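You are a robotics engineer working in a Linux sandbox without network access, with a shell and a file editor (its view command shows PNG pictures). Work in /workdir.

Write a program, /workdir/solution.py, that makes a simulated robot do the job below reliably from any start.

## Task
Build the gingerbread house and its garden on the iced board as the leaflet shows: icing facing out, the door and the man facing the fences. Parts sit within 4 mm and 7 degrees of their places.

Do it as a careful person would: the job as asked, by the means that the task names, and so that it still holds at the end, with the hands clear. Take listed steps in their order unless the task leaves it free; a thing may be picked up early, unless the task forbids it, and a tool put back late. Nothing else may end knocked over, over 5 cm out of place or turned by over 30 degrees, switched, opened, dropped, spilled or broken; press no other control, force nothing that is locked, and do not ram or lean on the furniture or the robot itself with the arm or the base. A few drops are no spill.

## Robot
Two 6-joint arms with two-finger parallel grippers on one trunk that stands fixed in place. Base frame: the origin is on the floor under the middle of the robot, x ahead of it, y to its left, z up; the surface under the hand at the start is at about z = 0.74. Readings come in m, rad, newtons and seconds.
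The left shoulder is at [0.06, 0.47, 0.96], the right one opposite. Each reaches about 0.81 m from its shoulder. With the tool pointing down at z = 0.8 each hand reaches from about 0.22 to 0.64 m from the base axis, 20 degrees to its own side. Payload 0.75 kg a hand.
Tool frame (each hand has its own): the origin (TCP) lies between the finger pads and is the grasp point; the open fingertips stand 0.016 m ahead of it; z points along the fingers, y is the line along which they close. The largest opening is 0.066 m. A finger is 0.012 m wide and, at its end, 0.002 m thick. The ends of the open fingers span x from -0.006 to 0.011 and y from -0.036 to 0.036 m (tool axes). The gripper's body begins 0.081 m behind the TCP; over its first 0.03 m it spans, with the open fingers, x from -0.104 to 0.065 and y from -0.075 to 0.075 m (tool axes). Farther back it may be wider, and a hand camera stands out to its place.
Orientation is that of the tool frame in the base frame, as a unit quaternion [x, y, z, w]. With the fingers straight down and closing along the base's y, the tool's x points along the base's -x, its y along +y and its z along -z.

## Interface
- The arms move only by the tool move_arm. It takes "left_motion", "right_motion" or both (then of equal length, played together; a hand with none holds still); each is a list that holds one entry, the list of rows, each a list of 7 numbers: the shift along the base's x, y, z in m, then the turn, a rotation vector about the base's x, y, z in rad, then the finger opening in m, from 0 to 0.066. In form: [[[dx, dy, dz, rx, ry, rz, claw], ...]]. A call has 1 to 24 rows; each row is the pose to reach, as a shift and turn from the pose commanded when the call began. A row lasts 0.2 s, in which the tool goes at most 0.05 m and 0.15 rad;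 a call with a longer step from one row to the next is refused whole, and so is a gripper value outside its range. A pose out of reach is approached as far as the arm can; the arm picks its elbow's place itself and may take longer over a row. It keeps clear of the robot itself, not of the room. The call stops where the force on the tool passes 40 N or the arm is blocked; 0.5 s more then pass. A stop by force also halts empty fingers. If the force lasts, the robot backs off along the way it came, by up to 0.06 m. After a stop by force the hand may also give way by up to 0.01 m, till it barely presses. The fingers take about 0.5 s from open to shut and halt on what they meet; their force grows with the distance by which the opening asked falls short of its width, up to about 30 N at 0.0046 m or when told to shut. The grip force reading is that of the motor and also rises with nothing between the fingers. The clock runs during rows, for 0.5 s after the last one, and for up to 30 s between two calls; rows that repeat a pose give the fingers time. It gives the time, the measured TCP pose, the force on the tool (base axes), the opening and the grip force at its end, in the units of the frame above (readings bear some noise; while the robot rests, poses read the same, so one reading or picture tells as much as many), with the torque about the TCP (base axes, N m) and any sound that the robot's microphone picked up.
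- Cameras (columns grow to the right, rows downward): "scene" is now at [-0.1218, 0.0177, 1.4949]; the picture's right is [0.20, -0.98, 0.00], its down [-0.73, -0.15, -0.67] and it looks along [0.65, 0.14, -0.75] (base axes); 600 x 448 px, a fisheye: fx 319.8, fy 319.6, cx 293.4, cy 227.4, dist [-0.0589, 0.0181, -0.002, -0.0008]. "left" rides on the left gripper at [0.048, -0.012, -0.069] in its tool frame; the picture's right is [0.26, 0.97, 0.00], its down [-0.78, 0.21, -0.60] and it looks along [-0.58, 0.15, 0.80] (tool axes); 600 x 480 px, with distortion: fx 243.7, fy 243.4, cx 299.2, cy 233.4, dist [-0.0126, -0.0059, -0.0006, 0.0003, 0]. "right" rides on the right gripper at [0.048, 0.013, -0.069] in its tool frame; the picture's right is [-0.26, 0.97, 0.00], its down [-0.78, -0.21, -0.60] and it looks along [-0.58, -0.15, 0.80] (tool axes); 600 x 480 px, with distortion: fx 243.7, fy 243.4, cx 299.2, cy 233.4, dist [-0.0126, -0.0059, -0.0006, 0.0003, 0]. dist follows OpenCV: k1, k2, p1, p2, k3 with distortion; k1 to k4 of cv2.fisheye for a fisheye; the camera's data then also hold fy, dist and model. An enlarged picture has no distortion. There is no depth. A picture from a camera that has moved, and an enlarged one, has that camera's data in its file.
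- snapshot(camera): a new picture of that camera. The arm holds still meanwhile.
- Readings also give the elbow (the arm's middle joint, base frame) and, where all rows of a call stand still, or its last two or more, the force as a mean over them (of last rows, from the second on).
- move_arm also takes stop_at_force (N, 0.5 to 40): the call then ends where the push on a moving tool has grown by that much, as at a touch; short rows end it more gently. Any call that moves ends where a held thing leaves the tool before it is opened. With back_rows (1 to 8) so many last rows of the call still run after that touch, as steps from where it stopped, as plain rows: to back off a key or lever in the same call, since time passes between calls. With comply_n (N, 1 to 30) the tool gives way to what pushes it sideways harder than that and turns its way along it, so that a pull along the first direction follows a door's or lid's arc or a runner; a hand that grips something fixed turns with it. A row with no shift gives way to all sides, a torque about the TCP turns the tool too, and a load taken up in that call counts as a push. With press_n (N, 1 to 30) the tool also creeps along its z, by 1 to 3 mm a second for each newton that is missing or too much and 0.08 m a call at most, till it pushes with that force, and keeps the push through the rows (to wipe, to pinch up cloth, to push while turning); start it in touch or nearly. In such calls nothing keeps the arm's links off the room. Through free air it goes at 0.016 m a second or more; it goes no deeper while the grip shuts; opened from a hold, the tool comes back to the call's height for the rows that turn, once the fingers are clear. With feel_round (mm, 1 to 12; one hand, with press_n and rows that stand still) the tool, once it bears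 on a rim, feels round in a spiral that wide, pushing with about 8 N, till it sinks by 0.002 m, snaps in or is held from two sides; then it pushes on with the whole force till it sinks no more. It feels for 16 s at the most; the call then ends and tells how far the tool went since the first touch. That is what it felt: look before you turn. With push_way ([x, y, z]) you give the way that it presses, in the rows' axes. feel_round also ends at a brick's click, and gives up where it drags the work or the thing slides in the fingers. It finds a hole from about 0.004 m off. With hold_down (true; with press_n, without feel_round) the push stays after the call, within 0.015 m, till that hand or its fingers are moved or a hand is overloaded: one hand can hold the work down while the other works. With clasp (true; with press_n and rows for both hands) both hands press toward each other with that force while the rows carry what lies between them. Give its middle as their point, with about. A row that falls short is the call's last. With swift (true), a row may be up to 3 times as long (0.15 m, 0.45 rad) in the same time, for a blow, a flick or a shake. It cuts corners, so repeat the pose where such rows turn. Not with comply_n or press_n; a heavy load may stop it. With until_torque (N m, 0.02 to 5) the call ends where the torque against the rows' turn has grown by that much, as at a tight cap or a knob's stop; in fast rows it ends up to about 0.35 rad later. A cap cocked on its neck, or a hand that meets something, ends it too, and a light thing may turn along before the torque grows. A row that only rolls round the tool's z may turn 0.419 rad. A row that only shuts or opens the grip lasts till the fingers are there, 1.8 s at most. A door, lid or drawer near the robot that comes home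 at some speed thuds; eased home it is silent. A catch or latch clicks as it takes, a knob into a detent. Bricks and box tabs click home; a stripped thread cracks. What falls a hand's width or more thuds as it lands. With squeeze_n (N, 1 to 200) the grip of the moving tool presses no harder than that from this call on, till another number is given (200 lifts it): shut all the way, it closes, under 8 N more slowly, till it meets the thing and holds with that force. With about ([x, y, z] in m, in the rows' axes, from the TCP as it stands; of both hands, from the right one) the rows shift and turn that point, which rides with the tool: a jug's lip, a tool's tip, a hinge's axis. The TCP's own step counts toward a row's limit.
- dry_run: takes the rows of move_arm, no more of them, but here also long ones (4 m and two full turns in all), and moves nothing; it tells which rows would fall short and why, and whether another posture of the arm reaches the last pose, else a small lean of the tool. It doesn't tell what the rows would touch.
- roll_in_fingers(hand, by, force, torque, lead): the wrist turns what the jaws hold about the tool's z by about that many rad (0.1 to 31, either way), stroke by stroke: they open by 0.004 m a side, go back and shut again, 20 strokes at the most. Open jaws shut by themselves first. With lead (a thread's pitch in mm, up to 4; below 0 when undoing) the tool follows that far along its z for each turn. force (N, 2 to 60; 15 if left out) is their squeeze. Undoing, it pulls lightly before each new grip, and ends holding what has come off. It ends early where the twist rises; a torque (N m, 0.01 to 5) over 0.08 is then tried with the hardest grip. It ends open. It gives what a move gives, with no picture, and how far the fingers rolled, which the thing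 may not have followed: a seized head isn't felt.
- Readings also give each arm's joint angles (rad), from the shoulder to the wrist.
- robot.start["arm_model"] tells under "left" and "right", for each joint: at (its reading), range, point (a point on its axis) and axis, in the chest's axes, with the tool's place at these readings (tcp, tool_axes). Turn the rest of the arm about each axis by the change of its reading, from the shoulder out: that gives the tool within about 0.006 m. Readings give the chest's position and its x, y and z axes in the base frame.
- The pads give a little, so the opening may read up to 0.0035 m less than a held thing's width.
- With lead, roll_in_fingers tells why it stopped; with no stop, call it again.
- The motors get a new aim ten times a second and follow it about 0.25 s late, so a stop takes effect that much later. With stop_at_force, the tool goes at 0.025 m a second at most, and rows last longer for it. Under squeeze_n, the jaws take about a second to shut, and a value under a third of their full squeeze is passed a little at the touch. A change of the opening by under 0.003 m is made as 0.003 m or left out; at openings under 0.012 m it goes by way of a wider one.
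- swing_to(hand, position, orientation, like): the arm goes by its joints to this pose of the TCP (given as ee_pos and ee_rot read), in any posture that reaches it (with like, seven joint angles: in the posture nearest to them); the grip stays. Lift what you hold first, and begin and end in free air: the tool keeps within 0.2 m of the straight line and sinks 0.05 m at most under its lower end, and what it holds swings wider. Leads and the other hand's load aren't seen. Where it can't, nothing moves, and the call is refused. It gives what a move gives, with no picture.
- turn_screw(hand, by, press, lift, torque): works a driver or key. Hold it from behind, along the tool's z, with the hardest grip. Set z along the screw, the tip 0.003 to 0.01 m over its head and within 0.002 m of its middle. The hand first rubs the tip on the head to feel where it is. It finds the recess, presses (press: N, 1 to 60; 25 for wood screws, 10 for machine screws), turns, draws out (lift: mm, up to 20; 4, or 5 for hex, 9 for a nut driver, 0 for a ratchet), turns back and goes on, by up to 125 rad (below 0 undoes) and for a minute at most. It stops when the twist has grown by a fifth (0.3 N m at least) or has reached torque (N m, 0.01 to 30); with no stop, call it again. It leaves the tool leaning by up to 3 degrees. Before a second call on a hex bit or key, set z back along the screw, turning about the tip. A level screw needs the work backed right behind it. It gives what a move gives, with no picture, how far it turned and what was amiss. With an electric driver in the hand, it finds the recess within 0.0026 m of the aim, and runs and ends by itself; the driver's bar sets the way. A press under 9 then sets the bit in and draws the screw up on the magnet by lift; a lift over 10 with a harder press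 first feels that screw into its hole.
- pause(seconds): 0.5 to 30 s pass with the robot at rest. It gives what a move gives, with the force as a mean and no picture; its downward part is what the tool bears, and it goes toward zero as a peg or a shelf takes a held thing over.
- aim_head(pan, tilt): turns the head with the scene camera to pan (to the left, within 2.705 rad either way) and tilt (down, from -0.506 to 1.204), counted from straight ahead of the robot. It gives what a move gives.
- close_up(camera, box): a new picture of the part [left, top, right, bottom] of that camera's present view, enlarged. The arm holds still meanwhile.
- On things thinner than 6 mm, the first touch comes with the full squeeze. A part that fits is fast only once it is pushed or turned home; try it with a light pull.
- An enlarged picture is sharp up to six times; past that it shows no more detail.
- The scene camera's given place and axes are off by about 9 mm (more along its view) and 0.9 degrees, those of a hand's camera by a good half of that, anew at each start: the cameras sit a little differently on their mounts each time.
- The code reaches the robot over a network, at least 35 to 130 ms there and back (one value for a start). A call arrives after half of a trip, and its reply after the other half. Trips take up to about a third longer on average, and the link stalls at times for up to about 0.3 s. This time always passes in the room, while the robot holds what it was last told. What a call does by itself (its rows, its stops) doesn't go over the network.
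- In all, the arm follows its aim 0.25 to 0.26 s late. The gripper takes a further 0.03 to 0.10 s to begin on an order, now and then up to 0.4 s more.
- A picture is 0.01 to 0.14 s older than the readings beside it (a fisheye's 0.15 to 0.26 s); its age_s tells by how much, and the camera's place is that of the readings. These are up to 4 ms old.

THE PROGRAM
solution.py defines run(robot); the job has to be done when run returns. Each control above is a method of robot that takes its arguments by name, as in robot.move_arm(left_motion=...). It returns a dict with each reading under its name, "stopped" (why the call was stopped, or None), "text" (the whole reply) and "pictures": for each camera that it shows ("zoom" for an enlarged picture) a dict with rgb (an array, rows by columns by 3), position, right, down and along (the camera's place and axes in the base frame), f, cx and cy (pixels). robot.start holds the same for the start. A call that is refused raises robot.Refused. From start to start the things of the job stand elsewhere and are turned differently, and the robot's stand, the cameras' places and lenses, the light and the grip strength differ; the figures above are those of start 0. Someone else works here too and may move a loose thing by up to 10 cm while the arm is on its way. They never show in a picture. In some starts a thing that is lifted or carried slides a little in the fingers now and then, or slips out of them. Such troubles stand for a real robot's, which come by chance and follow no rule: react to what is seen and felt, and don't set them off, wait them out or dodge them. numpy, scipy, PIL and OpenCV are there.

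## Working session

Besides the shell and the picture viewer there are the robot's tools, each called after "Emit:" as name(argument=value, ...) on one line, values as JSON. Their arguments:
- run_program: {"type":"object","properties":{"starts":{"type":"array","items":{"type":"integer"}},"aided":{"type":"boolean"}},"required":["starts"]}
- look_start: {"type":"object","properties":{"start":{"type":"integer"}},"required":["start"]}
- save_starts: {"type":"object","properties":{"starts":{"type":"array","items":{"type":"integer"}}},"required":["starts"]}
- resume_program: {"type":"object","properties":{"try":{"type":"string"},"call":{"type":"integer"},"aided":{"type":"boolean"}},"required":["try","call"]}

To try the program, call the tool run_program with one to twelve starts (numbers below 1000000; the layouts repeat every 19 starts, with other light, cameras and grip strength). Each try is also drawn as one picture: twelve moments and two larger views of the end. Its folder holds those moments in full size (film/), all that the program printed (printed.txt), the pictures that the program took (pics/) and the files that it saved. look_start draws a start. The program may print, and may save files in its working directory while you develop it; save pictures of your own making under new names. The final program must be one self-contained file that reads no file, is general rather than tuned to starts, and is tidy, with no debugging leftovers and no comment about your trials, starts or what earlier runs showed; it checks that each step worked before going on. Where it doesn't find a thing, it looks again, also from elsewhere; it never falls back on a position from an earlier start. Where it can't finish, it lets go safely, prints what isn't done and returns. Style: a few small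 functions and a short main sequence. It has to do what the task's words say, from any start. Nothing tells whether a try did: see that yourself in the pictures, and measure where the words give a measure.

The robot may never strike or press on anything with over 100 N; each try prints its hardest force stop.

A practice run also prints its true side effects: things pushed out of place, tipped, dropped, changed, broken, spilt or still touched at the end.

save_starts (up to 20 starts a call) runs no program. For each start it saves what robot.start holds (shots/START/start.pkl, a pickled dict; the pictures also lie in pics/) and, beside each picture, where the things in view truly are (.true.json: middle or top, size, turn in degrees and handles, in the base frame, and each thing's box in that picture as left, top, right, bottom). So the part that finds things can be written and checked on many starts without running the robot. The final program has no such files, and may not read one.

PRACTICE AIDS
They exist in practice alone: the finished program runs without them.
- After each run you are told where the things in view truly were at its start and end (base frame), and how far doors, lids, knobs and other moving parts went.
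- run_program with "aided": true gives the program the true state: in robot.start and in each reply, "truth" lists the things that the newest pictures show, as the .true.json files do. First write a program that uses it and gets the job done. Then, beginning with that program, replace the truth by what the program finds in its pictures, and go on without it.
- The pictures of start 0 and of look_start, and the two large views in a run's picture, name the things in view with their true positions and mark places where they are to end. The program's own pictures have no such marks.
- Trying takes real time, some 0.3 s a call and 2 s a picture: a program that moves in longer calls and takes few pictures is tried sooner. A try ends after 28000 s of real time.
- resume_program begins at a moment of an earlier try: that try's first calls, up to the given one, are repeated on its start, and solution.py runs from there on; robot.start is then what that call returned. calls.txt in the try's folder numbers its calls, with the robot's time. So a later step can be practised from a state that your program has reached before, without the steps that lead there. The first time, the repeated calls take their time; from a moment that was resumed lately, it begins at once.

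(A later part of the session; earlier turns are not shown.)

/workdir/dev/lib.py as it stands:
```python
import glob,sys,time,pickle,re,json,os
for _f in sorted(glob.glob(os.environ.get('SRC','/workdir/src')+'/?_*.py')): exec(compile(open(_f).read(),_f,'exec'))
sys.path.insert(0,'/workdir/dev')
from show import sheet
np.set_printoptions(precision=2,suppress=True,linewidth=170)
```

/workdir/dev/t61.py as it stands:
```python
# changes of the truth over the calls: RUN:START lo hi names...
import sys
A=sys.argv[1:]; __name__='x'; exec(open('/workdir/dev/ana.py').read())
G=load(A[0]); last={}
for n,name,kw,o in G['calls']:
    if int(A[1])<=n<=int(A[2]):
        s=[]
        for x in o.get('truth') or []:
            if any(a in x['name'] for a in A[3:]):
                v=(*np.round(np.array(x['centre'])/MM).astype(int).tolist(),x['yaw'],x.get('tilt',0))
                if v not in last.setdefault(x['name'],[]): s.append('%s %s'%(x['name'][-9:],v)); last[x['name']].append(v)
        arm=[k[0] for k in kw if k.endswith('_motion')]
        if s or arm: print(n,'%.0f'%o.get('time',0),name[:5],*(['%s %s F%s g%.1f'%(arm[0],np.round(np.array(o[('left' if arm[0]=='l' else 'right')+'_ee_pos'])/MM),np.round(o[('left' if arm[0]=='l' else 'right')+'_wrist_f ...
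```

Emit:
run_program(starts=[180,190,191,192,193,194,195,196,197,203,204,207], aided=true)

```text
start 180: the program ran to its end; ended at 1595 s after 897 calls; force stops 0; side effects: none; picture: runs/024_start180/film.png
truly, at the start (base frame, m): iced board middle [0.533, -0.042, 0.756], turned -90.0 degrees; gingerbread door gable middle [0.579, 0.214, 0.812], turned -100.0 degrees; gingerbread window gable middle [0.649, 0.202, 0.812], turned -100.0 degrees; gingerbread side wall middle [0.442, 0.238, 0.783], turned -100.0 degrees; gingerbread side wall middle [0.511, 0.226, 0.783], turned -100.0 degrees; gingerbread roof middle [0.418, 0.406, 0.754], turned -31.0 degrees; gingerbread roof middle [0.771, 0.365, 0.754], turned -11.0 degrees; biscuit tree middle [0.651, -0.302, 0.793], turned -101.0 degrees; biscuit tree middle [0.635, -0.385, 0.793], turned -101.0 degrees; gingerbread man middle [0.559, -0.328, 0.786], turned -101.0 degrees; wafer fence middle [0.484, -0.27, 0.772], turned -101.0 degrees; wafer fence middle [0.468, -0.353, 0.772], turned -101.0 degrees; red lollipop middle [0.436, -0.396, 0.754], turned 41.0 degrees; yellow lollipop middle [0.483, -0.219, 0.748], turned -86.0 degrees; candy stick middle [0.42, -0.474, 0.758], turned -56.0 degrees; trimmings stand middle [0.559, -0.328, 0.754], turned -101.0 degrees
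truly, at the end (base frame, m): iced board middle [0.533, -0.042, 0.756], turned -90.0 degrees; gingerbread door gable middle [0.521, -0.043, 0.814], turned -90.0 degrees; gingerbread window gable middle [0.614, -0.042, 0.814], turned 90.0 degrees; gingerbread roof middle [0.568, 0.002, 0.85], turned 90.0 degrees; gingerbread roof middle [0.568, -0.087, 0.85], turned 90.0 degrees; biscuit tree middle [0.594, 0.072, 0.795], turned -90.0 degrees; biscuit tree middle [0.593, -0.157, 0.795], turned -90.0 degrees; gingerbread man middle [0.475, -0.043, 0.788], turned -90.0 degrees; wafer fence middle [0.439, 0.008, 0.774], turned -90.0 degrees; wafer fence middle [0.44, -0.092, 0.775], turned 90.0 degrees; red lollipop middle [0.493, 0.071, 0.791], turned -120.0 degrees; yellow lollipop middle [0.495, -0.155, 0.791], turned -139.0 degrees; candy stick middle [0.567, -0.042, 0.881], turned -90.0 degrees; candy rest middle [0.42, -0.474, 0.748], turned -56.0 degrees
[81] the left arm stopped: stopped in row 7 (left hand): the held thing left the tool; the commanded pose is now the measured one
[226] no grip gets the side wall to its place
[234] no grip gets the side wall to its place
[400] the right arm stopped: stopped in row 7 (right hand): the held thing left the tool; the commanded pose is now the measured one
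[441] something holds the right hand back
[897] All parts are in their places.
calls 897 sim 1589 s real 5535 s cpu 371 s

start 190: the program ran to its end; ended at 1368 s after 780 calls; force stops 0; side effects: none; picture: runs/024_start190/film.png
truly, at the start (base frame, m): iced board middle [0.498, -0.078, 0.756], turned -90.0 degrees; gingerbread door gable middle [0.552, 0.199, 0.812], turned -85.0 degrees; gingerbread window gable middle [0.623, 0.206, 0.812], turned -85.0 degrees; gingerbread side wall middle [0.413, 0.187, 0.783], turned -85.0 degrees; gingerbread side wall middle [0.483, 0.193, 0.783], turned -85.0 degrees; gingerbread roof middle [0.405, 0.412, 0.754], turned -114.0 degrees; gingerbread roof middle [0.749, 0.36, 0.754], turned 51.0 degrees; biscuit tree middle [0.625, -0.343, 0.793], turned -98.0 degrees; biscuit tree middle [0.613, -0.426, 0.793], turned -98.0 degrees; gingerbread man middle [0.535, -0.372, 0.786], turned -98.0 degrees; wafer fence middle [0.457, -0.319, 0.772], turned -98.0 degrees; wafer fence middle [0.445, -0.402, 0.772], turned -98.0 degrees; red lollipop middle [0.799, -0.422, 0.748], turned 64.0 degrees; yellow lollipop middle [0.498, -0.486, 0.748], turned 122.0 degrees; candy stick middle [0.57, -0.519, 0.758], turned -94.0 degrees; trimmings stand middle [0.535, -0.372, 0.754], turned -98.0 degrees
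truly, at the end (base frame, m): iced board middle [0.498, -0.078, 0.756], turned -90.0 degrees; gingerbread door gable middle [0.486, -0.077, 0.814], turned -90.0 degrees; gingerbread window gable middle [0.579, -0.078, 0.814], turned 90.0 degrees; gingerbread side wall middle [0.534, -0.129, 0.785], turned 0.0 degrees; gingerbread side wall middle [0.534, -0.027, 0.785], turned -180.0 degrees; gingerbread roof middle [0.534, -0.033, 0.85], turned 90.0 degrees; gingerbread roof middle [0.533, -0.122, 0.85], turned -90.0 degrees; biscuit tree middle [0.557, 0.037, 0.795], turned -90.0 degrees; biscuit tree middle [0.558, -0.192, 0.795], turned -90.0 degrees; gingerbread man middle [0.44, -0.077, 0.788], turned -90.0 degrees; wafer fence middle [0.405, -0.027, 0.774], turned -90.0 degrees; wafer fence middle [0.404, -0.127, 0.774], turned 90.0 degrees; red lollipop middle [0.458, 0.034, 0.791], turned -149.0 degrees; yellow lollipop middle [0.458, -0.189, 0.791], turned -166.0 degrees; candy stick middle [0.534, -0.078, 0.881], turned -90.0 degrees
[780] All parts are in their places.
calls 780 sim 1363 s real 4910 s cpu 306 s

start 191: the program ran to its end; ended at 1471 s after 833 calls; force stops 0; side effects: none; picture: runs/024_start191/film.png
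truly, at the start (base frame, m): iced board middle [0.462, -0.042, 0.756], turned -90.0 degrees; gingerbread door gable middle [0.51, 0.219, 0.812], turned -94.0 degrees; gingerbread window gable middle [0.581, 0.214, 0.812], turned -94.0 degrees; gingerbread side wall middle [0.371, 0.23, 0.783], turned -94.0 degrees; gingerbread side wall middle [0.441, 0.225, 0.783], turned -94.0 degrees; gingerbread roof middle [0.382, 0.356, 0.754], turned -90.0 degrees; gingerbread roof middle [0.675, 0.341, 0.754], turned 69.0 degrees; biscuit tree middle [0.548, -0.275, 0.793], turned -87.0 degrees; biscuit tree middle [0.553, -0.359, 0.793], turned -87.0 degrees; gingerbread man middle [0.466, -0.322, 0.786], turned -87.0 degrees; wafer fence middle [0.379, -0.284, 0.772], turned -87.0 degrees; wafer fence middle [0.383, -0.368, 0.772], turned -87.0 degrees; red lollipop middle [0.606, -0.315, 0.748], turned 12.0 degrees; yellow lollipop middle [0.57, -0.458, 0.748], turned 170.0 degrees; candy stick middle [0.339, -0.486, 0.758], turned -57.0 degrees; trimmings stand middle [0.466, -0.322, 0.754], turned -87.0 degrees
truly, at the end (base frame, m): iced board middle [0.463, -0.042, 0.756], turned -90.0 degrees; gingerbread door gable middle [0.45, -0.043, 0.814], turned -90.0 degrees; gingerbread window gable middle [0.543, -0.043, 0.814], turned 90.0 degrees; gingerbread side wall middle [0.497, -0.094, 0.785], turned 0.0 degrees; gingerbread side wall middle [0.496, 0.008, 0.785], turned -180.0 degrees; gingerbread roof middle [0.497, -0.087, 0.85], turned 90.0 degrees; gingerbread roof middle [0.497, 0.002, 0.85], turned 90.0 degrees; biscuit tree middle [0.523, 0.072, 0.795], turned -90.0 degrees; biscuit tree middle [0.523, -0.157, 0.795], turned -90.0 degrees; gingerbread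 man middle [0.405, -0.043, 0.788], turned -90.0 degrees; wafer fence middle [0.369, 0.008, 0.774], turned -90.0 degrees; wafer fence middle [0.368, -0.093, 0.774], turned 90.0 degrees; red lollipop middle [0.423, 0.07, 0.791], turned 76.0 degrees; yellow lollipop middle [0.422, -0.153, 0.791], turned 35.0 degrees; candy stick middle [0.497, -0.043, 0.881], turned 90.0 degrees; candy rest middle [0.339, -0.486, 0.748], turned -57.0 degrees
[328] the left arm stopped: stopped in row 7 (left hand): the held thing left the tool; the commanded pose is now the measured one
[423] the roof isn't where it should be
[485] the right arm stopped: stopped in row 6 (right hand): the held thing left the tool; the commanded pose is now the measured one
[833] All parts are in their places.
calls 833 sim 1466 s real 5367 s cpu 334 s

start 192: the program ran to its end; ended at 1291 s after 722 calls; force stops 0; side effects: none; picture: runs/024_start192/film.png
truly, at the start (base frame, m): iced board middle [0.427, -0.148, 0.756], turned -90.0 degrees; gingerbread door gable middle [0.486, 0.11, 0.812], turned -92.0 degrees; gingerbread window gable middle [0.557, 0.108, 0.812], turned -92.0 degrees; gingerbread side wall middle [0.347, 0.114, 0.783], turned -92.0 degrees; gingerbread side wall middle [0.417, 0.112, 0.783], turned -92.0 degrees; gingerbread roof middle [0.352, 0.342, 0.754], turned -90.0 degrees; gingerbread roof middle [0.715, 0.247, 0.754], turned 126.0 degrees; biscuit tree middle [0.517, -0.378, 0.793], turned -90.0 degrees; biscuit tree middle [0.517, -0.462, 0.793], turned -90.0 degrees; gingerbread man middle [0.432, -0.42, 0.786], turned -90.0 degrees; wafer fence middle [0.347, -0.378, 0.772], turned -90.0 degrees; wafer fence middle [0.347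, -0.462, 0.772], turned -90.0 degrees; red lollipop middle [0.313, -0.67, 0.748], turned 20.0 degrees; yellow lollipop middle [0.575, -0.637, 0.748], turned -22.0 degrees; candy stick middle [0.366, -0.591, 0.758], turned -91.0 degrees; wall stand middle [0.452, 0.111, 0.751], turned -92.0 degrees
truly, at the end (base frame, m): iced board middle [0.427, -0.148, 0.756], turned -90.0 degrees; gingerbread door gable middle [0.415, -0.149, 0.814], turned -90.0 degrees; gingerbread window gable middle [0.508, -0.149, 0.814], turned 90.0 degrees; gingerbread side wall middle [0.462, -0.2, 0.785], turned 0.0 degrees; gingerbread side wall middle [0.463, -0.098, 0.785], turned -180.0 degrees; gingerbread roof middle [0.463, -0.104, 0.85], turned 90.0 degrees; gingerbread roof middle [0.463, -0.193, 0.85], turned 90.0 degrees; biscuit tree middle [0.487, -0.034, 0.795], turned -90.0 degrees; biscuit tree middle [0.487, -0.263, 0.795], turned -90.0 degrees; gingerbread man middle [0.369, -0.148, 0.788], turned -91.0 degrees; wafer fence middle [0.332, -0.099, 0.774], turned -90.0 degrees; wafer fence middle [0.333, -0.198, 0.775], turned 90.0 degrees; red lollipop middle [0.387, -0.037, 0.791], turned -122.0 degrees; yellow lollipop middle [0.387, -0.259, 0.791], turned -42.0 degrees; candy stick middle [0.462, -0.149, 0.881], turned 90.0 degrees; candy rest middle [0.366, -0.591, 0.748], turned -91.0 degrees
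[722] All parts are in their places.
calls 722 sim 1284 s real 4640 s cpu 282 s

start 193: the program ran to its end; ended at 1401 s after 793 calls; force stops 0; side effects: none; picture: runs/024_start193/film.png
truly, at the start (base frame, m): iced board middle [0.462, -0.042, 0.756], turned -90.0 degrees; gingerbread door gable middle [0.497, 0.22, 0.812], turned -89.0 degrees; gingerbread window gable middle [0.568, 0.221, 0.812], turned -89.0 degrees; gingerbread side wall middle [0.358, 0.219, 0.783], turned -89.0 degrees; gingerbread side wall middle [0.428, 0.22, 0.783], turned -89.0 degrees; gingerbread roof middle [0.361, 0.459, 0.754], turned 36.0 degrees; gingerbread roof middle [0.642, 0.375, 0.754], turned -133.0 degrees; biscuit tree middle [0.563, -0.292, 0.793], turned -92.0 degrees; biscuit tree middle [0.56, -0.376, 0.793], turned -92.0 degrees; gingerbread man middle [0.476, -0.33, 0.786], turned -92.0 degrees; wafer fence middle [0.393, -0.285, 0.772], turned -92.0 degrees; wafer fence middle [0.39, -0.369, 0.772], turned -92.0 degrees; red lollipop middle [0.701, -0.452, 0.748], turned 15.0 degrees; yellow lollipop middle [0.426, -0.468, 0.772], turned -110.0 degrees; candy stick middle [0.505, -0.493, 0.758], turned -105.0 degrees; wall stand middle [0.463, 0.22, 0.751], turned -89.0 degrees
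truly, at the end (base frame, m): iced board middle [0.463, -0.042, 0.756], turned -90.0 degrees; gingerbread door gable middle [0.451, -0.043, 0.814], turned -90.0 degrees; gingerbread window gable middle [0.544, -0.043, 0.814], turned 90.0 degrees; gingerbread side wall middle [0.498, -0.093, 0.785], turned 0.0 degrees; gingerbread side wall middle [0.498, 0.008, 0.785], turned -180.0 degrees; gingerbread roof middle [0.498, 0.002, 0.85], turned -90.0 degrees; gingerbread roof middle [0.497, -0.087, 0.85], turned 90.0 degrees; biscuit tree middle [0.523, 0.072, 0.795], turned -90.0 degrees; biscuit tree middle [0.522, -0.157, 0.795], turned -90.0 degrees; gingerbread man middle [0.404, -0.043, 0.788], turned -90.0 degrees; wafer fence middle [0.369, 0.008, 0.774], turned -90.0 degrees; wafer fence middle [0.369, -0.092, 0.774], turned 91.0 degrees; red lollipop middle [0.422, 0.068, 0.791], turned -125.0 degrees; yellow lollipop middle [0.422, -0.153, 0.791], turned 105.0 degrees; candy stick middle [0.494, -0.043, 0.881], turned 90.0 degrees
[105] the window gable isn't where it should be
[793] All parts are in their places.
calls 793 sim 1396 s real 5125 s cpu 346 s

start 194: the program ran to its end; ended at 1440 s after 820 calls; force stops 0; side effects: none; picture: runs/024_start194/film.png
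truly, at the start (base frame, m): iced board middle [0.462, 0.028, 0.756], turned -90.0 degrees; gingerbread door gable middle [0.509, 0.264, 0.812], turned -94.0 degrees; gingerbread window gable middle [0.58, 0.258, 0.812], turned -94.0 degrees; gingerbread side wall middle [0.371, 0.274, 0.783], turned -94.0 degrees; gingerbread side wall middle [0.441, 0.269, 0.783], turned -94.0 degrees; gingerbread roof middle [0.362, 0.487, 0.754], turned 167.0 degrees; gingerbread roof middle [0.676, 0.441, 0.754], turned -155.0 degrees; biscuit tree middle [0.592, -0.245, 0.793], turned -103.0 degrees; biscuit tree middle [0.572, -0.326, 0.793], turned -103.0 degrees; gingerbread man middle [0.499, -0.266, 0.786], turned -103.0 degrees; wafer fence middle [0.426, -0.205, 0.772], turned -103.0 degrees; wafer fence middle [0.407, -0.287, 0.772], turned -103.0 degrees; red lollipop middle [0.391, -0.166, 0.758], turned 115.0 degrees; yellow lollipop middle [0.367, -0.274, 0.772], turned 169.0 degrees; candy stick middle [0.459, -0.423, 0.758], turned -90.0 degrees; wall stand middle [0.475, 0.266, 0.751], turned -94.0 degrees
truly, at the end (base frame, m): iced board middle [0.462, 0.028, 0.756], turned -90.0 degrees; gingerbread door gable middle [0.45, 0.028, 0.814], turned -90.0 degrees; gingerbread window gable middle [0.544, 0.028, 0.814], turned 90.0 degrees; gingerbread side wall middle [0.499, -0.023, 0.785], turned 0.0 degrees; gingerbread side wall middle [0.499, 0.079, 0.785], turned -180.0 degrees; gingerbread roof middle [0.498, 0.072, 0.85], turned 90.0 degrees; gingerbread roof middle [0.497, -0.017, 0.85], turned 90.0 degrees; biscuit tree middle [0.522, 0.143, 0.795], turned -91.0 degrees; biscuit tree middle [0.523, -0.087, 0.795], turned -90.0 degrees; gingerbread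 man middle [0.405, 0.029, 0.788], turned -90.0 degrees; wafer fence middle [0.369, 0.079, 0.774], turned -90.0 degrees; wafer fence middle [0.37, -0.021, 0.774], turned 90.0 degrees; red lollipop middle [0.423, 0.142, 0.791], turned -135.0 degrees; yellow lollipop middle [0.421, -0.085, 0.791], turned 33.0 degrees; candy stick middle [0.497, 0.028, 0.881], turned -90.0 degrees
[820] All parts are in their places.
calls 820 sim 1435 s real 5275 s cpu 335 s

start 195: the program ran to its end; ended at 1380 s after 777 calls; force stops 0; side effects: none; picture: runs/024_start195/film.png
truly, at the start (base frame, m): iced board middle [0.462, 0.028, 0.756], turned -90.0 degrees; gingerbread door gable middle [0.518, 0.263, 0.812], turned -94.0 degrees; gingerbread window gable middle [0.589, 0.258, 0.812], turned -94.0 degrees; gingerbread side wall middle [0.379, 0.273, 0.783], turned -94.0 degrees; gingerbread side wall middle [0.449, 0.268, 0.783], turned -94.0 degrees; gingerbread roof middle [0.369, 0.502, 0.754], turned 1.0 degrees; gingerbread roof middle [0.604, 0.493, 0.754], turned 166.0 degrees; biscuit tree middle [0.577, -0.227, 0.793], turned -93.0 degrees; biscuit tree middle [0.572, -0.311, 0.793], turned -93.0 degrees; gingerbread man middle [0.49, -0.265, 0.786], turned -93.0 degrees; wafer fence middle [0.407, -0.218, 0.772], turned -93.0 degrees; wafer fence middle [0.403, -0.302, 0.772], turned -93.0 degrees; red lollipop middle [0.337, -0.035, 0.748], turned 141.0 degrees; yellow lollipop middle [0.353, -0.364, 0.757], turned 51.0 degrees; candy stick middle [0.348, -0.414, 0.758], turned -59.0 degrees; wall stand middle [0.484, 0.266, 0.751], turned -94.0 degrees
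truly, at the end (base frame, m): iced board middle [0.463, 0.028, 0.756], turned -90.0 degrees; gingerbread door gable middle [0.451, 0.028, 0.814], turned -90.0 degrees; gingerbread window gable middle [0.544, 0.028, 0.814], turned 90.0 degrees; gingerbread side wall middle [0.498, -0.022, 0.785], turned 0.0 degrees; gingerbread side wall middle [0.498, 0.079, 0.785], turned 180.0 degrees; gingerbread roof middle [0.498, 0.073, 0.85], turned 90.0 degrees; gingerbread roof middle [0.498, -0.016, 0.85], turned 90.0 degrees; biscuit tree middle [0.523, 0.143, 0.795], turned -90.0 degrees; biscuit tree middle [0.522, -0.087, 0.795], turned -90.0 degrees; gingerbread man middle [0.404, 0.029, 0.788], turned -90.0 degrees; wafer fence middle [0.369, 0.079, 0.774], turned -90.0 degrees; wafer fence middle [0.369, -0.021, 0.775], turned 90.0 degrees; red lollipop middle [0.424, 0.139, 0.791], turned 60.0 degrees; yellow lollipop middle [0.423, -0.084, 0.791], turned -79.0 degrees; candy stick middle [0.498, 0.028, 0.881], turned 147.0 degrees; candy rest middle [0.348, -0.413, 0.748], turned -59.0 degrees
[107] the left arm can't reach
[389] the roof goes askew
[777] All parts are in their places.
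calls 777 sim 1374 s real 5157 s cpu 335 s

start 196: the program ran to its end; ended at 1414 s after 797 calls; force stops 0; side effects: none; picture: runs/024_start196/film.png
truly, at the start (base frame, m): iced board middle [0.462, 0.028, 0.756], turned -90.0 degrees; gingerbread door gable middle [0.499, 0.281, 0.812], turned -94.0 degrees; gingerbread window gable middle [0.57, 0.276, 0.812], turned -94.0 degrees; gingerbread side wall middle [0.361, 0.291, 0.783], turned -94.0 degrees; gingerbread side wall middle [0.431, 0.286, 0.783], turned -94.0 degrees; gingerbread roof middle [0.375, 0.443, 0.754], turned -93.0 degrees; gingerbread roof middle [0.721, 0.474, 0.754], turned 91.0 degrees; biscuit tree middle [0.553, -0.202, 0.793], turned -90.0 degrees; biscuit tree middle [0.553, -0.286, 0.793], turned -90.0 degrees; gingerbread man middle [0.468, -0.244, 0.786], turned -90.0 degrees; wafer fence middle [0.383, -0.202, 0.772], turned -90.0 degrees; wafer fence middle [0.383, -0.286, 0.772], turned -90.0 degrees; red lollipop middle [0.545, -0.345, 0.753], turned 165.0 degrees; yellow lollipop middle [0.317, -0.382, 0.748], turned -20.0 degrees; candy stick middle [0.445, -0.404, 0.758], turned -87.0 degrees; trimmings stand middle [0.468, -0.244, 0.754], turned -90.0 degrees
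truly, at the end (base frame, m): iced board middle [0.463, 0.028, 0.756], turned -90.0 degrees; gingerbread door gable middle [0.45, 0.028, 0.814], turned -90.0 degrees; gingerbread window gable middle [0.544, 0.028, 0.814], turned 90.0 degrees; gingerbread side wall middle [0.498, -0.023, 0.785], turned 0.0 degrees; gingerbread side wall middle [0.498, 0.079, 0.785], turned -180.0 degrees; gingerbread roof middle [0.498, -0.017, 0.85], turned -90.0 degrees; gingerbread roof middle [0.498, 0.073, 0.85], turned 90.0 degrees; biscuit tree middle [0.523, 0.143, 0.795], turned -90.0 degrees; biscuit tree middle [0.523, -0.086, 0.795], turned -90.0 degrees; gingerbread man middle [0.404, 0.029, 0.788], turned -90.0 degrees; wafer fence middle [0.369, 0.078, 0.774], turned 90.0 degrees; wafer fence middle [0.368, -0.021, 0.774], turned 89.0 degrees; red lollipop middle [0.423, 0.142, 0.791], turned -113.0 degrees; yellow lollipop middle [0.424, -0.083, 0.791], turned -156.0 degrees; candy stick middle [0.498, 0.028, 0.881], turned -4.0 degrees
[337] the roof isn't where it should be
[373] the roof goes askew
[596] the red lollipop doesn't go in
[797] All parts are in their places.
calls 797 sim 1408 s real 5147 s cpu 320 s

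start 197: the program ran to its end; ended at 1433 s after 836 calls; force stops 0; side effects: none; picture: runs/024_start197/film.png
truly, at the start (base frame, m): iced board middle [0.498, -0.007, 0.756], turned -90.0 degrees; gingerbread door gable middle [0.537, 0.243, 0.812], turned -90.0 degrees; gingerbread window gable middle [0.608, 0.243, 0.812], turned -90.0 degrees; gingerbread side wall middle [0.398, 0.243, 0.783], turned -90.0 degrees; gingerbread side wall middle [0.468, 0.243, 0.783], turned -90.0 degrees; gingerbread roof middle [0.426, 0.435, 0.754], turned -95.0 degrees; gingerbread roof middle [0.756, 0.421, 0.754], turned 176.0 degrees; biscuit tree middle [0.637, -0.257, 0.793], turned -88.0 degrees; biscuit tree middle [0.64, -0.341, 0.793], turned -88.0 degrees; gingerbread man middle [0.553, -0.303, 0.786], turned -88.0 degrees; wafer fence middle [0.467, -0.265, 0.772], turned -88.0 degrees; wafer fence middle [0.47, -0.349, 0.772], turned -88.0 degrees; red lollipop middle [0.349, -0.207, 0.748], turned 16.0 degrees; yellow lollipop middle [0.497, -0.449, 0.759], turned 125.0 degrees; candy stick middle [0.564, -0.447, 0.758], turned -103.0 degrees; trimmings stand middle [0.553, -0.303, 0.754], turned -88.0 degrees
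truly, at the end (base frame, m): iced board middle [0.499, -0.007, 0.756], turned -90.0 degrees; gingerbread door gable middle [0.487, -0.007, 0.814], turned -90.0 degrees; gingerbread window gable middle [0.58, -0.007, 0.814], turned 90.0 degrees; gingerbread side wall middle [0.534, -0.058, 0.785], turned 0.0 degrees; gingerbread side wall middle [0.534, 0.044, 0.785], turned -180.0 degrees; gingerbread roof middle [0.534, -0.052, 0.85], turned 90.0 degrees; gingerbread roof middle [0.534, 0.038, 0.85], turned 90.0 degrees; biscuit tree middle [0.558, 0.108, 0.795], turned -90.0 degrees; biscuit tree middle [0.559, -0.121, 0.795], turned -90.0 degrees; gingerbread man middle [0.44, -0.008, 0.788], turned -90.0 degrees; wafer fence middle [0.405, 0.043, 0.774], turned 90.0 degrees; wafer fence middle [0.405, -0.057, 0.774], turned -90.0 degrees; red lollipop middle [0.459, 0.106, 0.791], turned 166.0 degrees; yellow lollipop middle [0.46, -0.118, 0.791], turned -114.0 degrees; candy stick middle [0.533, -0.007, 0.881], turned -90.0 degrees
[836] All parts are in their places.
calls 836 sim 1428 s real 5264 s cpu 323 s

start 203: the program ran to its end; ended at 1422 s after 837 calls; force stops 0; side effects: none; picture: runs/024_start203/film.png
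truly, at the start (base frame, m): iced board middle [0.427, -0.007, 0.756], turned -90.0 degrees; gingerbread door gable middle [0.47, 0.229, 0.812], turned -91.0 degrees; gingerbread window gable middle [0.541, 0.228, 0.812], turned -91.0 degrees; gingerbread side wall middle [0.331, 0.232, 0.783], turned -91.0 degrees; gingerbread side wall middle [0.401, 0.23, 0.783], turned -91.0 degrees; gingerbread roof middle [0.347, 0.391, 0.754], turned -90.0 degrees; gingerbread roof middle [0.565, 0.474, 0.754], turned 73.0 degrees; biscuit tree middle [0.556, -0.258, 0.793], turned -98.0 degrees; biscuit tree middle [0.545, -0.342, 0.793], turned -98.0 degrees; gingerbread man middle [0.466, -0.289, 0.786], turned -98.0 degrees; wafer fence middle [0.387, -0.236, 0.772], turned -98.0 degrees; wafer fence middle [0.376, -0.319, 0.772], turned -98.0 degrees; red lollipop middle [0.592, -0.409, 0.748], turned 136.0 degrees; yellow lollipop middle [0.595, -0.19, 0.753], turned 145.0 degrees; candy stick middle [0.34, -0.431, 0.758], turned -115.0 degrees; wall stand middle [0.436, 0.23, 0.751], turned -91.0 degrees
truly, at the end (base frame, m): iced board middle [0.427, -0.007, 0.756], turned -90.0 degrees; gingerbread door gable middle [0.415, -0.008, 0.814], turned -90.0 degrees; gingerbread window gable middle [0.508, -0.008, 0.814], turned 90.0 degrees; gingerbread side wall middle [0.463, -0.058, 0.785], turned 0.0 degrees; gingerbread side wall middle [0.463, 0.043, 0.785], turned 180.0 degrees; gingerbread roof middle [0.463, -0.052, 0.85], turned -90.0 degrees; gingerbread roof middle [0.463, 0.037, 0.85], turned -90.0 degrees; biscuit tree middle [0.488, 0.108, 0.795], turned -91.0 degrees; biscuit tree middle [0.488, -0.122, 0.795], turned -90.0 degrees; gingerbread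 man middle [0.369, -0.007, 0.788], turned -90.0 degrees; wafer fence middle [0.332, 0.043, 0.774], turned 90.0 degrees; wafer fence middle [0.334, -0.057, 0.774], turned 90.0 degrees; red lollipop middle [0.387, 0.105, 0.791], turned 23.0 degrees; yellow lollipop middle [0.388, -0.118, 0.791], turned -96.0 degrees; candy stick middle [0.462, -0.008, 0.881], turned 90.0 degrees; candy rest middle [0.34, -0.43, 0.748], turned -115.0 degrees
[351] the left arm stopped: stopped in row 1 (left hand): the held thing left the tool; the commanded pose is now the measured one
[391] the roof goes askew
[837] All parts are in their places.
calls 837 sim 1417 s real 5167 s cpu 341 s

start 204: the program ran to its end; ended at 1532 s after 881 calls; force stops 0; side effects: none; picture: runs/024_start204/film.png
truly, at the start (base frame, m): iced board middle [0.462, -0.113, 0.756], turned -90.0 degrees; gingerbread door gable middle [0.515, 0.167, 0.812], turned -80.0 degrees; gingerbread window gable middle [0.585, 0.179, 0.812], turned -80.0 degrees; gingerbread side wall middle [0.378, 0.144, 0.783], turned -80.0 degrees; gingerbread side wall middle [0.447, 0.155, 0.783], turned -80.0 degrees; gingerbread roof middle [0.346, 0.371, 0.754], turned -93.0 degrees; gingerbread roof middle [0.681, 0.364, 0.754], turned -134.0 degrees; biscuit tree middle [0.552, -0.343, 0.793], turned -90.0 degrees; biscuit tree middle [0.552, -0.427, 0.793], turned -90.0 degrees; gingerbread man middle [0.467, -0.385, 0.786], turned -90.0 degrees; wafer fence middle [0.382, -0.343, 0.772], turned -90.0 degrees; wafer fence middle [0.382, -0.427, 0.772], turned -90.0 degrees; red lollipop middle [0.771, -0.345, 0.748], turned 71.0 degrees; yellow lollipop middle [0.646, -0.66, 0.748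], turned 21.0 degrees; candy stick middle [0.432, -0.526, 0.758], turned -86.0 degrees; wall stand middle [0.481, 0.161, 0.751], turned -80.0 degrees
truly, at the end (base frame, m): iced board middle [0.463, -0.113, 0.756], turned -90.0 degrees; gingerbread door gable middle [0.451, -0.114, 0.814], turned -90.0 degrees; gingerbread window gable middle [0.544, -0.114, 0.814], turned 90.0 degrees; gingerbread side wall middle [0.498, -0.164, 0.785], turned 0.0 degrees; gingerbread side wall middle [0.499, -0.062, 0.785], turned 180.0 degrees; gingerbread roof middle [0.499, -0.158, 0.85], turned 90.0 degrees; gingerbread roof middle [0.499, -0.069, 0.85], turned -90.0 degrees; biscuit tree middle [0.523, 0.001, 0.795], turned -91.0 degrees; biscuit tree middle [0.522, -0.228, 0.795], turned -90.0 degrees; gingerbread man middle [0.405, -0.113, 0.788], turned -91.0 degrees; wafer fence middle [0.369, -0.063, 0.774], turned -90.0 degrees; wafer fence middle [0.369, -0.163, 0.774], turned 90.0 degrees; red lollipop middle [0.422, -0.001, 0.791], turned -93.0 degrees; yellow lollipop middle [0.424, -0.225, 0.791], turned 167.0 degrees; candy stick middle [0.497, -0.114, 0.881], turned 90.0 degrees; candy rest middle [0.432, -0.526, 0.748], turned -86.0 degrees
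[319] the side wall goes askew
[409] the right arm stopped: stopped in row 1 (right hand): the held thing left the tool; the commanded pose is now the measured one
[881] All parts are in their places.
calls 881 sim 1526 s real 5486 s cpu 368 s

start 207: the program ran to its end; ended at 1357 s after 764 calls; force stops 0; side effects: none; picture: runs/024_start207/film.png
truly, at the start (base frame, m): iced board middle [0.462, 0.028, 0.756], turned -90.0 degrees; gingerbread door gable middle [0.515, 0.281, 0.812], turned -87.0 degrees; gingerbread window gable middle [0.586, 0.285, 0.812], turned -87.0 degrees; gingerbread side wall middle [0.376, 0.273, 0.783], turned -87.0 degrees; gingerbread side wall middle [0.446, 0.277, 0.783], turned -87.0 degrees; gingerbread roof middle [0.361, 0.487, 0.754], turned 54.0 degrees; gingerbread roof middle [0.542, 0.546, 0.754], turned -173.0 degrees; biscuit tree middle [0.547, -0.255, 0.793], turned -109.0 degrees; biscuit tree middle [0.52, -0.334, 0.793], turned -109.0 degrees; gingerbread man middle [0.453, -0.267, 0.786], turned -109.0 degrees; wafer fence middle [0.387, -0.199, 0.772], turned -109.0 degrees; wafer fence middle [0.359, -0.278, 0.772], turned -109.0 degrees; red lollipop middle [0.329, -0.32, 0.755], turned 49.0 degrees; yellow lollipop middle [0.466, -0.35, 0.756], turned 2.0 degrees; candy stick middle [0.403, -0.397, 0.758], turned -109.0 degrees; wall stand middle [0.481, 0.279, 0.751], turned -87.0 degrees
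truly, at the end (base frame, m): iced board middle [0.462, 0.028, 0.756], turned -90.0 degrees; gingerbread door gable middle [0.451, 0.028, 0.814], turned -90.0 degrees; gingerbread window gable middle [0.543, 0.028, 0.814], turned 90.0 degrees; gingerbread side wall middle [0.498, -0.022, 0.785], turned 0.0 degrees; gingerbread side wall middle [0.497, 0.079, 0.785], turned -180.0 degrees; gingerbread roof middle [0.497, -0.016, 0.85], turned 90.0 degrees; gingerbread roof middle [0.498, 0.073, 0.85], turned 90.0 degrees; biscuit tree middle [0.523, 0.143, 0.795], turned -91.0 degrees; biscuit tree middle [0.523, -0.086, 0.795], turned -90.0 degrees; gingerbread man middle [0.404, 0.029, 0.788], turned -90.0 degrees; wafer fence middle [0.369, 0.079, 0.774], turned -90.0 degrees; wafer fence middle [0.367, -0.022, 0.774], turned 90.0 degrees; red lollipop middle [0.422, 0.141, 0.791], turned -91.0 degrees; yellow lollipop middle [0.423, -0.083, 0.791], turned 137.0 degrees; candy stick middle [0.497, 0.028, 0.881], turned -90.0 degrees; candy rest middle [0.402, -0.398, 0.748], turned -109.0 degrees
[764] All parts are in their places.
calls 764 sim 1351 s real 5140 s cpu 301 s
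```

```bash
cd /workdir; cat dev/t46.py; timeout 500 python dev/t46.py $(for s in 180 190 191 192 193 194 195 196 197 203 204 207; do echo 24:$s; done) | cut -c1-330
```

```text
# last known true offsets of the parts from their places
import sys
__name__='x'
exec(open('/workdir/dev/ana.py').read())
P=list(itertools.chain(*STEPS))
for R in sys.argv[1:]:
    G=load(R); ts=[c[3]['truth'] for c in G['calls'] if c[3].get('truth')]
    b=next(x for t in ts[::-1] for x in t if x['name']=='iced board'); B=pose([*b['centre'][:2],TABLE])@at(yaw=b['yaw'])
    out=[]
    for p in P:
        c=apply(B@p.local,p.kind.core.centre)
        x=next((x for t in ts[::-1] for x in t if x['name']==TRUE.get(p.kind.name,p.kind.name) and norm(x['centre']-c)<0.02),None)
        if x is None: out.append(p.kind.name[:2]+' -'); continue
        e=B[:3,:3].T@(x['centre']-c)/MM; t0=np.degrees(np.arccos((B@p.local)[2,2]))
        out.append('%s %.0f,%.0f,%.0f t%.0f'%(p.kind.name[:2],*e,abs(x['tilt']-t0)))
    print(R,' | '.join(out).replace('-0','0'))
24:180 wi 0,0,1 t0 | do 1,-1,1 t0 | si 0,0,1 t0 | si 0,0,1 t0 | ro 1,0,1 t0 | ro 0,0,1 t0 | ca 0,-1,0 t0 | tr 1,1,0 t0 | tr 0,0,0 t0 | re -1,0,1 t3 | ye 1,2,1 t3 | ma 1,0,1 t0 | fe 0,0,1 t0 | fe 0,1,2 t0
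24:190 wi 0,0,1 t0 | do -1,-1,1 t0 | si 0,1,1 t0 | si 0,1,1 t0 | ro 0,0,1 t0 | ro -1,1,1 t0 | ca 0,1,0 t0 | tr 0,-1,0 t0 | tr -1,0,0 t0 | re 0,0,1 t0 | ye -1,0,1 t2 | ma -1,0,1 t0 | fe -1,1,1 t0 | fe -1,0,1 t0
24:191 wi 1,-1,1 t0 | do 1,-2,1 t0 | si 1,-2,1 t0 | si 1,-1,1 t0 | ro 1,-1,1 t0 | ro 0,-1,1 t0 | ca 1,-1,0 t0 | tr 1,0,0 t0 | tr 0,0,0 t0 | re 0,0,1 t0 | ye -1,-1,1 t3 | ma 1,0,1 t0 | fe 0,0,1 t0 | fe 1,-1,1 t0
24:192 wi 1,0,1 t0 | do 1,-1,1 t0 | si 1,1,1 t0 | si 1,0,1 t0 | ro 1,1,1 t0 | ro 0,1,1 t0 | ca 1,0,0 t0 | tr 1,0,0 t0 | tr 0,0,0 t0 | re 1,0,1 t0 | ye -1,0,1 t2 | ma 0,0,1 t0 | fe 1,-1,1 t0 | fe 0,0,2 t0
24:193 wi 1,0,1 t0 | do 1,-1,1 t0 | si 1,0,1 t0 | si 0,0,1 t0 | ro 1,-1,1 t0 | ro 0,0,1 t0 | ca 1,-4,0 t0 | tr 1,0,0 t0 | tr 0,-1,0 t0 | re 2,-1,1 t3 | ye -1,-1,1 t3 | ma 1,-1,1 t0 | fe 0,0,1 t0 | fe 0,0,1 t0
24:194 wi 0,1,1 t0 | do 0,-1,1 t0 | si 0,2,1 t0 | si 0,2,1 t0 | ro 1,0,1 t0 | ro 0,1,1 t0 | ca 0,0,0 t0 | tr 0,0,0 t0 | tr 0,1,0 t0 | re -2,1,1 t3 | ye 1,-1,1 t3 | ma -1,1,1 t0 | fe -1,1,1 t0 | fe -1,2,1 t0
24:195 wi 0,0,1 t0 | do 0,-1,1 t0 | si 0,0,1 t0 | si -1,0,1 t0 | ro 0,0,1 t0 | ro -1,0,1 t0 | ca 0,0,0 t0 | tr 0,0,0 t0 | tr 0,-1,0 t0 | re 1,1,1 t3 | ye 0,0,1 t0 | ma -1,-1,1 t0 | fe -1,0,1 t0 | fe -1,0,2 t0
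24:196 wi 0,0,1 t0 | do 0,-2,1 t0 | si 0,0,1 t0 | si 0,0,1 t0 | ro 1,0,1 t0 | ro -1,0,1 t0 | ca 0,0,0 t0 | tr 0,0,0 t0 | tr -1,0,0 t0 | re -2,0,1 t2 | ye -1,1,1 t2 | ma -1,-1,1 t0 | fe 0,0,1 t0 | fe -1,-1,1 t0
24:197 wi 0,0,1 t0 | do 0,-1,1 t0 | si 0,0,1 t0 | si 0,0,1 t0 | ro 1,0,1 t0 | ro -1,0,1 t0 | ca 0,-1,0 t0 | tr 0,-1,0 t0 | tr -1,0,0 t0 | re -1,0,1 t3 | ye -1,1,1 t3 | ma 1,-1,1 t0 | fe 0,0,1 t0 | fe 0,0,1 t0
24:203 wi 1,0,1 t0 | do 1,-1,1 t0 | si 1,1,1 t0 | si 0,1,1 t0 | ro 1,1,1 t0 | ro 0,1,1 t0 | ca 1,0,0 t0 | tr 0,1,0 t0 | tr 0,1,0 t0 | re 0,0,1 t0 | ye -1,1,1 t3 | ma 0,0,1 t0 | fe 0,-1,1 t0 | fe 0,1,1 t0
24:204 wi 1,0,1 t0 | do 1,-1,1 t0 | si 0,1,1 t0 | si 0,0,1 t0 | ro 1,1,1 t0 | ro 0,1,1 t0 | ca 1,-1,0 t0 | tr 1,0,0 t0 | tr 0,-1,0 t0 | re 0,-1,1 t0 | ye 0,1,1 t2 | ma 0,0,1 t0 | fe 0,0,1 t0 | fe 0,0,1 t0
24:207 wi 0,0,1 t0 | do 0,0,1 t0 | si 0,0,1 t0 | si -1,1,1 t0 | ro 0,0,1 t0 | ro -1,1,1 t0 | ca 0,0,0 t0 | tr 0,1,0 t0 | tr -1,1,0 t0 | re -1,0,1 t0 | ye -1,1,1 t0 | ma -1,0,1 t0 | fe -1,1,1 t0 | fe 0,-1,1 t0
```

```bash
cd /workdir; timeout 100 python dev/ana.py 024:193 ls | grep '#' | sed -n 1,40p | tr '\n' ' '; timeout 100 python dev/t61.py 024:193 400 800 candy | grep candy | cut -c1-200
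```

```text
#72 pick_up left window gable #83 hand_over left window gable #105 !! the window gable isn't where it should be #108 hand_over left window gable #138 put_down right window gable #162 pick_up left door gable #176 put_down left door gable #203 pick_up left side wall #213 put_down left side wall #249 pick_up left side wall #259 hand_over left side wall #275 put_down right side wall #311 pick_up left roof #322 put_down left roof #346 pick_up right roof #359 put_down right roof #391 pick_up left roof #401 put_down left roof #432 pick_up right candy stick #442 put_down right candy stick #477 pick_up right tree #487 hand_over right tree #503 put_down left tree #525 pick_up right tree #538 put_down right tree #559 pick_up right red lollipop #573 put_down right red lollipop #596 pick_up right yellow lollipop #610 hand_over right yellow lollipop #628 put_down left yellow lollipop #667 pick_up right man #677 put_down right man #700 pick_up right fence #712 put_down right fence #738 pick_up right fence #751 put_down right fence #793 !! All parts are in their places. 
```

```bash
cd /workdir; ls; ls dev | head -100; wc -l src/*.py; ls tries 2>/dev/null | tail -5
```

```text
dev
lay.py
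lay.txt
mont.py
old
pics
runs
shots
solution.py
src
start0
ana.py
arm12.pkl
arm13.pkl
arm4.pkl
arm8.pkl
ba.py
base0.py
build.py
devlib.py
e1.py
e2.py
fing.pkl
j1.py
keep.py
lib.py
loc_14_37.pkl
loc_14_50.pkl
loc_14_51.pkl
loc_14_59.pkl
loc_14_62.pkl
loc_14_64.pkl
loc_14_68.pkl
loc_14_80.pkl
loc_14_85.pkl
lolly.pkl
mock.py
models0.py
p1_geo.py
p2_solid.py
p4_eye.py
rect.py
reg.py
reg2.py
show.py
smoke.py
t1.py
t10.py
t11.py
t12.py
t13.py
t14.py
t15.py
t16.py
t17.py
t18.py
t19.py
t2.py
t20.py
t21.py
t22.py
t23.py
t24.py
t25.py
t26.py
t27.py
t28.py
t29.py
t3.py
t30.py
t31.py
t32.py
t33.py
t34.py
t35.py
t36.py
t37.py
t38.py
t39.py
t4.py
t40.py
t41.py
t42.py
t43.py
t44.py
t45.py
t46.py
t47.py
t48.py
t49.py
t5.py
t50.py
t51.py
t52.py
t53.py
t54.py
t55.py
t56.py
t57.py
t58.py
t58s.py
t6.py
t60.py
t61.py
t62.py
t63.py
t64.py
t65.py
t66.py
t67.py
t68.py
   242 src/a_geo.py
   280 src/b_shapes.py
   356 src/c_eye.py
   232 src/d_arm.py
   209 src/e_world.py
   224 src/f_plan.py
   579 src/g_skills.py
  2122 total
```

```bash
cd /workdir/dev; cat t61.py; echo ------; cat t56.py; echo -----; cat t46.py
```

```text
# changes of the truth over the calls: RUN:START lo hi names...
import sys
A=sys.argv[1:]; __name__='x'; exec(open('/workdir/dev/ana.py').read())
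G=load(A[0]); last={}
for n,name,kw,o in G['calls']:
    if int(A[1])<=n<=int(A[2]):
        s=[]
        for x in o.get('truth') or []:
            if any(a in x['name'] for a in A[3:]):
                v=(*np.round(np.array(x['centre'])/MM).astype(int).tolist(),x['yaw'],x.get('tilt',0))
                if v not in last.setdefault(x['name'],[]): s.append('%s %s'%(x['name'][-9:],v)); last[x['name']].append(v)
        arm=[k[0] for k in kw if k.endswith('_motion')]
        if s or arm: print(n,'%.0f'%o.get('time',0),name[:5],*(['%s %s F%s g%.1f'%(arm[0],np.round(np.array(o[('left' if arm[0]=='l' else 'right')+'_ee_pos'])/MM),np.round(o[('left' if arm[0]=='l' else 'right')+'_wrist_force']),o[('left' if arm[0]=='l' else 'right')+'_finger_gap']/MM)] if arm and 'time' in o else []),'; '.join(s))
------
# belief against truth for one kind over a range of calls: RUN:START NAME lo hi
import sys
A=sys.argv[1:]; __name__='x'; exec(open('/workdir/dev/ana.py').read())
G=load(A[0]); last=None
for m in G['meas']:
    if m['name'].startswith(A[1]) and int(A[2])<=m['n']<=int(A[3]):
        t=truth_of(m,m['T']); b=next((x for x in m['truth'] if x['name']=='iced board'),None)
        if not t or not b: continue
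        c=apply(m['T'],_KINDS[m['name']].core.centre); B=apply(m['board'],BOARD.core.centre)
        s='bel %s t%.0f true %s t%s'%(np.round((c-B)/MM,1),np.arccos(m['T'][2,2])/DEG,np.round((np.array(t['centre'])-b['centre'])/MM).astype(int),t.get('tilt',0))
        print(m['n'],m['cam'][0],m['r'],'%.2f/%d'%m['fits'][-1][:2],s)
-----
# last known true offsets of the parts from their places
import sys
__name__='x'
exec(open('/workdir/dev/ana.py').read())
P=list(itertools.chain(*STEPS))
for R in sys.argv[1:]:
    G=load(R); ts=[c[3]['truth'] for c in G['calls'] if c[3].get('truth')]
    b=next(x for t in ts[::-1] for x in t if x['name']=='iced board'); B=pose([*b['centre'][:2],TABLE])@at(yaw=b['yaw'])
    out=[]
    for p in P:
        c=apply(B@p.local,p.kind.core.centre)
        x=next((x for t in ts[::-1] for x in t if x['name']==TRUE.get(p.kind.name,p.kind.name) and norm(x['centre']-c)<0.02),None)
        if x is None: out.append(p.kind.name[:2]+' -'); continue
        e=B[:3,:3].T@(x['centre']-c)/MM; t0=np.degrees(np.arccos((B@p.local)[2,2]))
        out.append('%s %.0f,%.0f,%.0f t%.0f'%(p.kind.name[:2],*e,abs(x['tilt']-t0)))
    print(R,' | '.join(out).replace('-0','0'))
```

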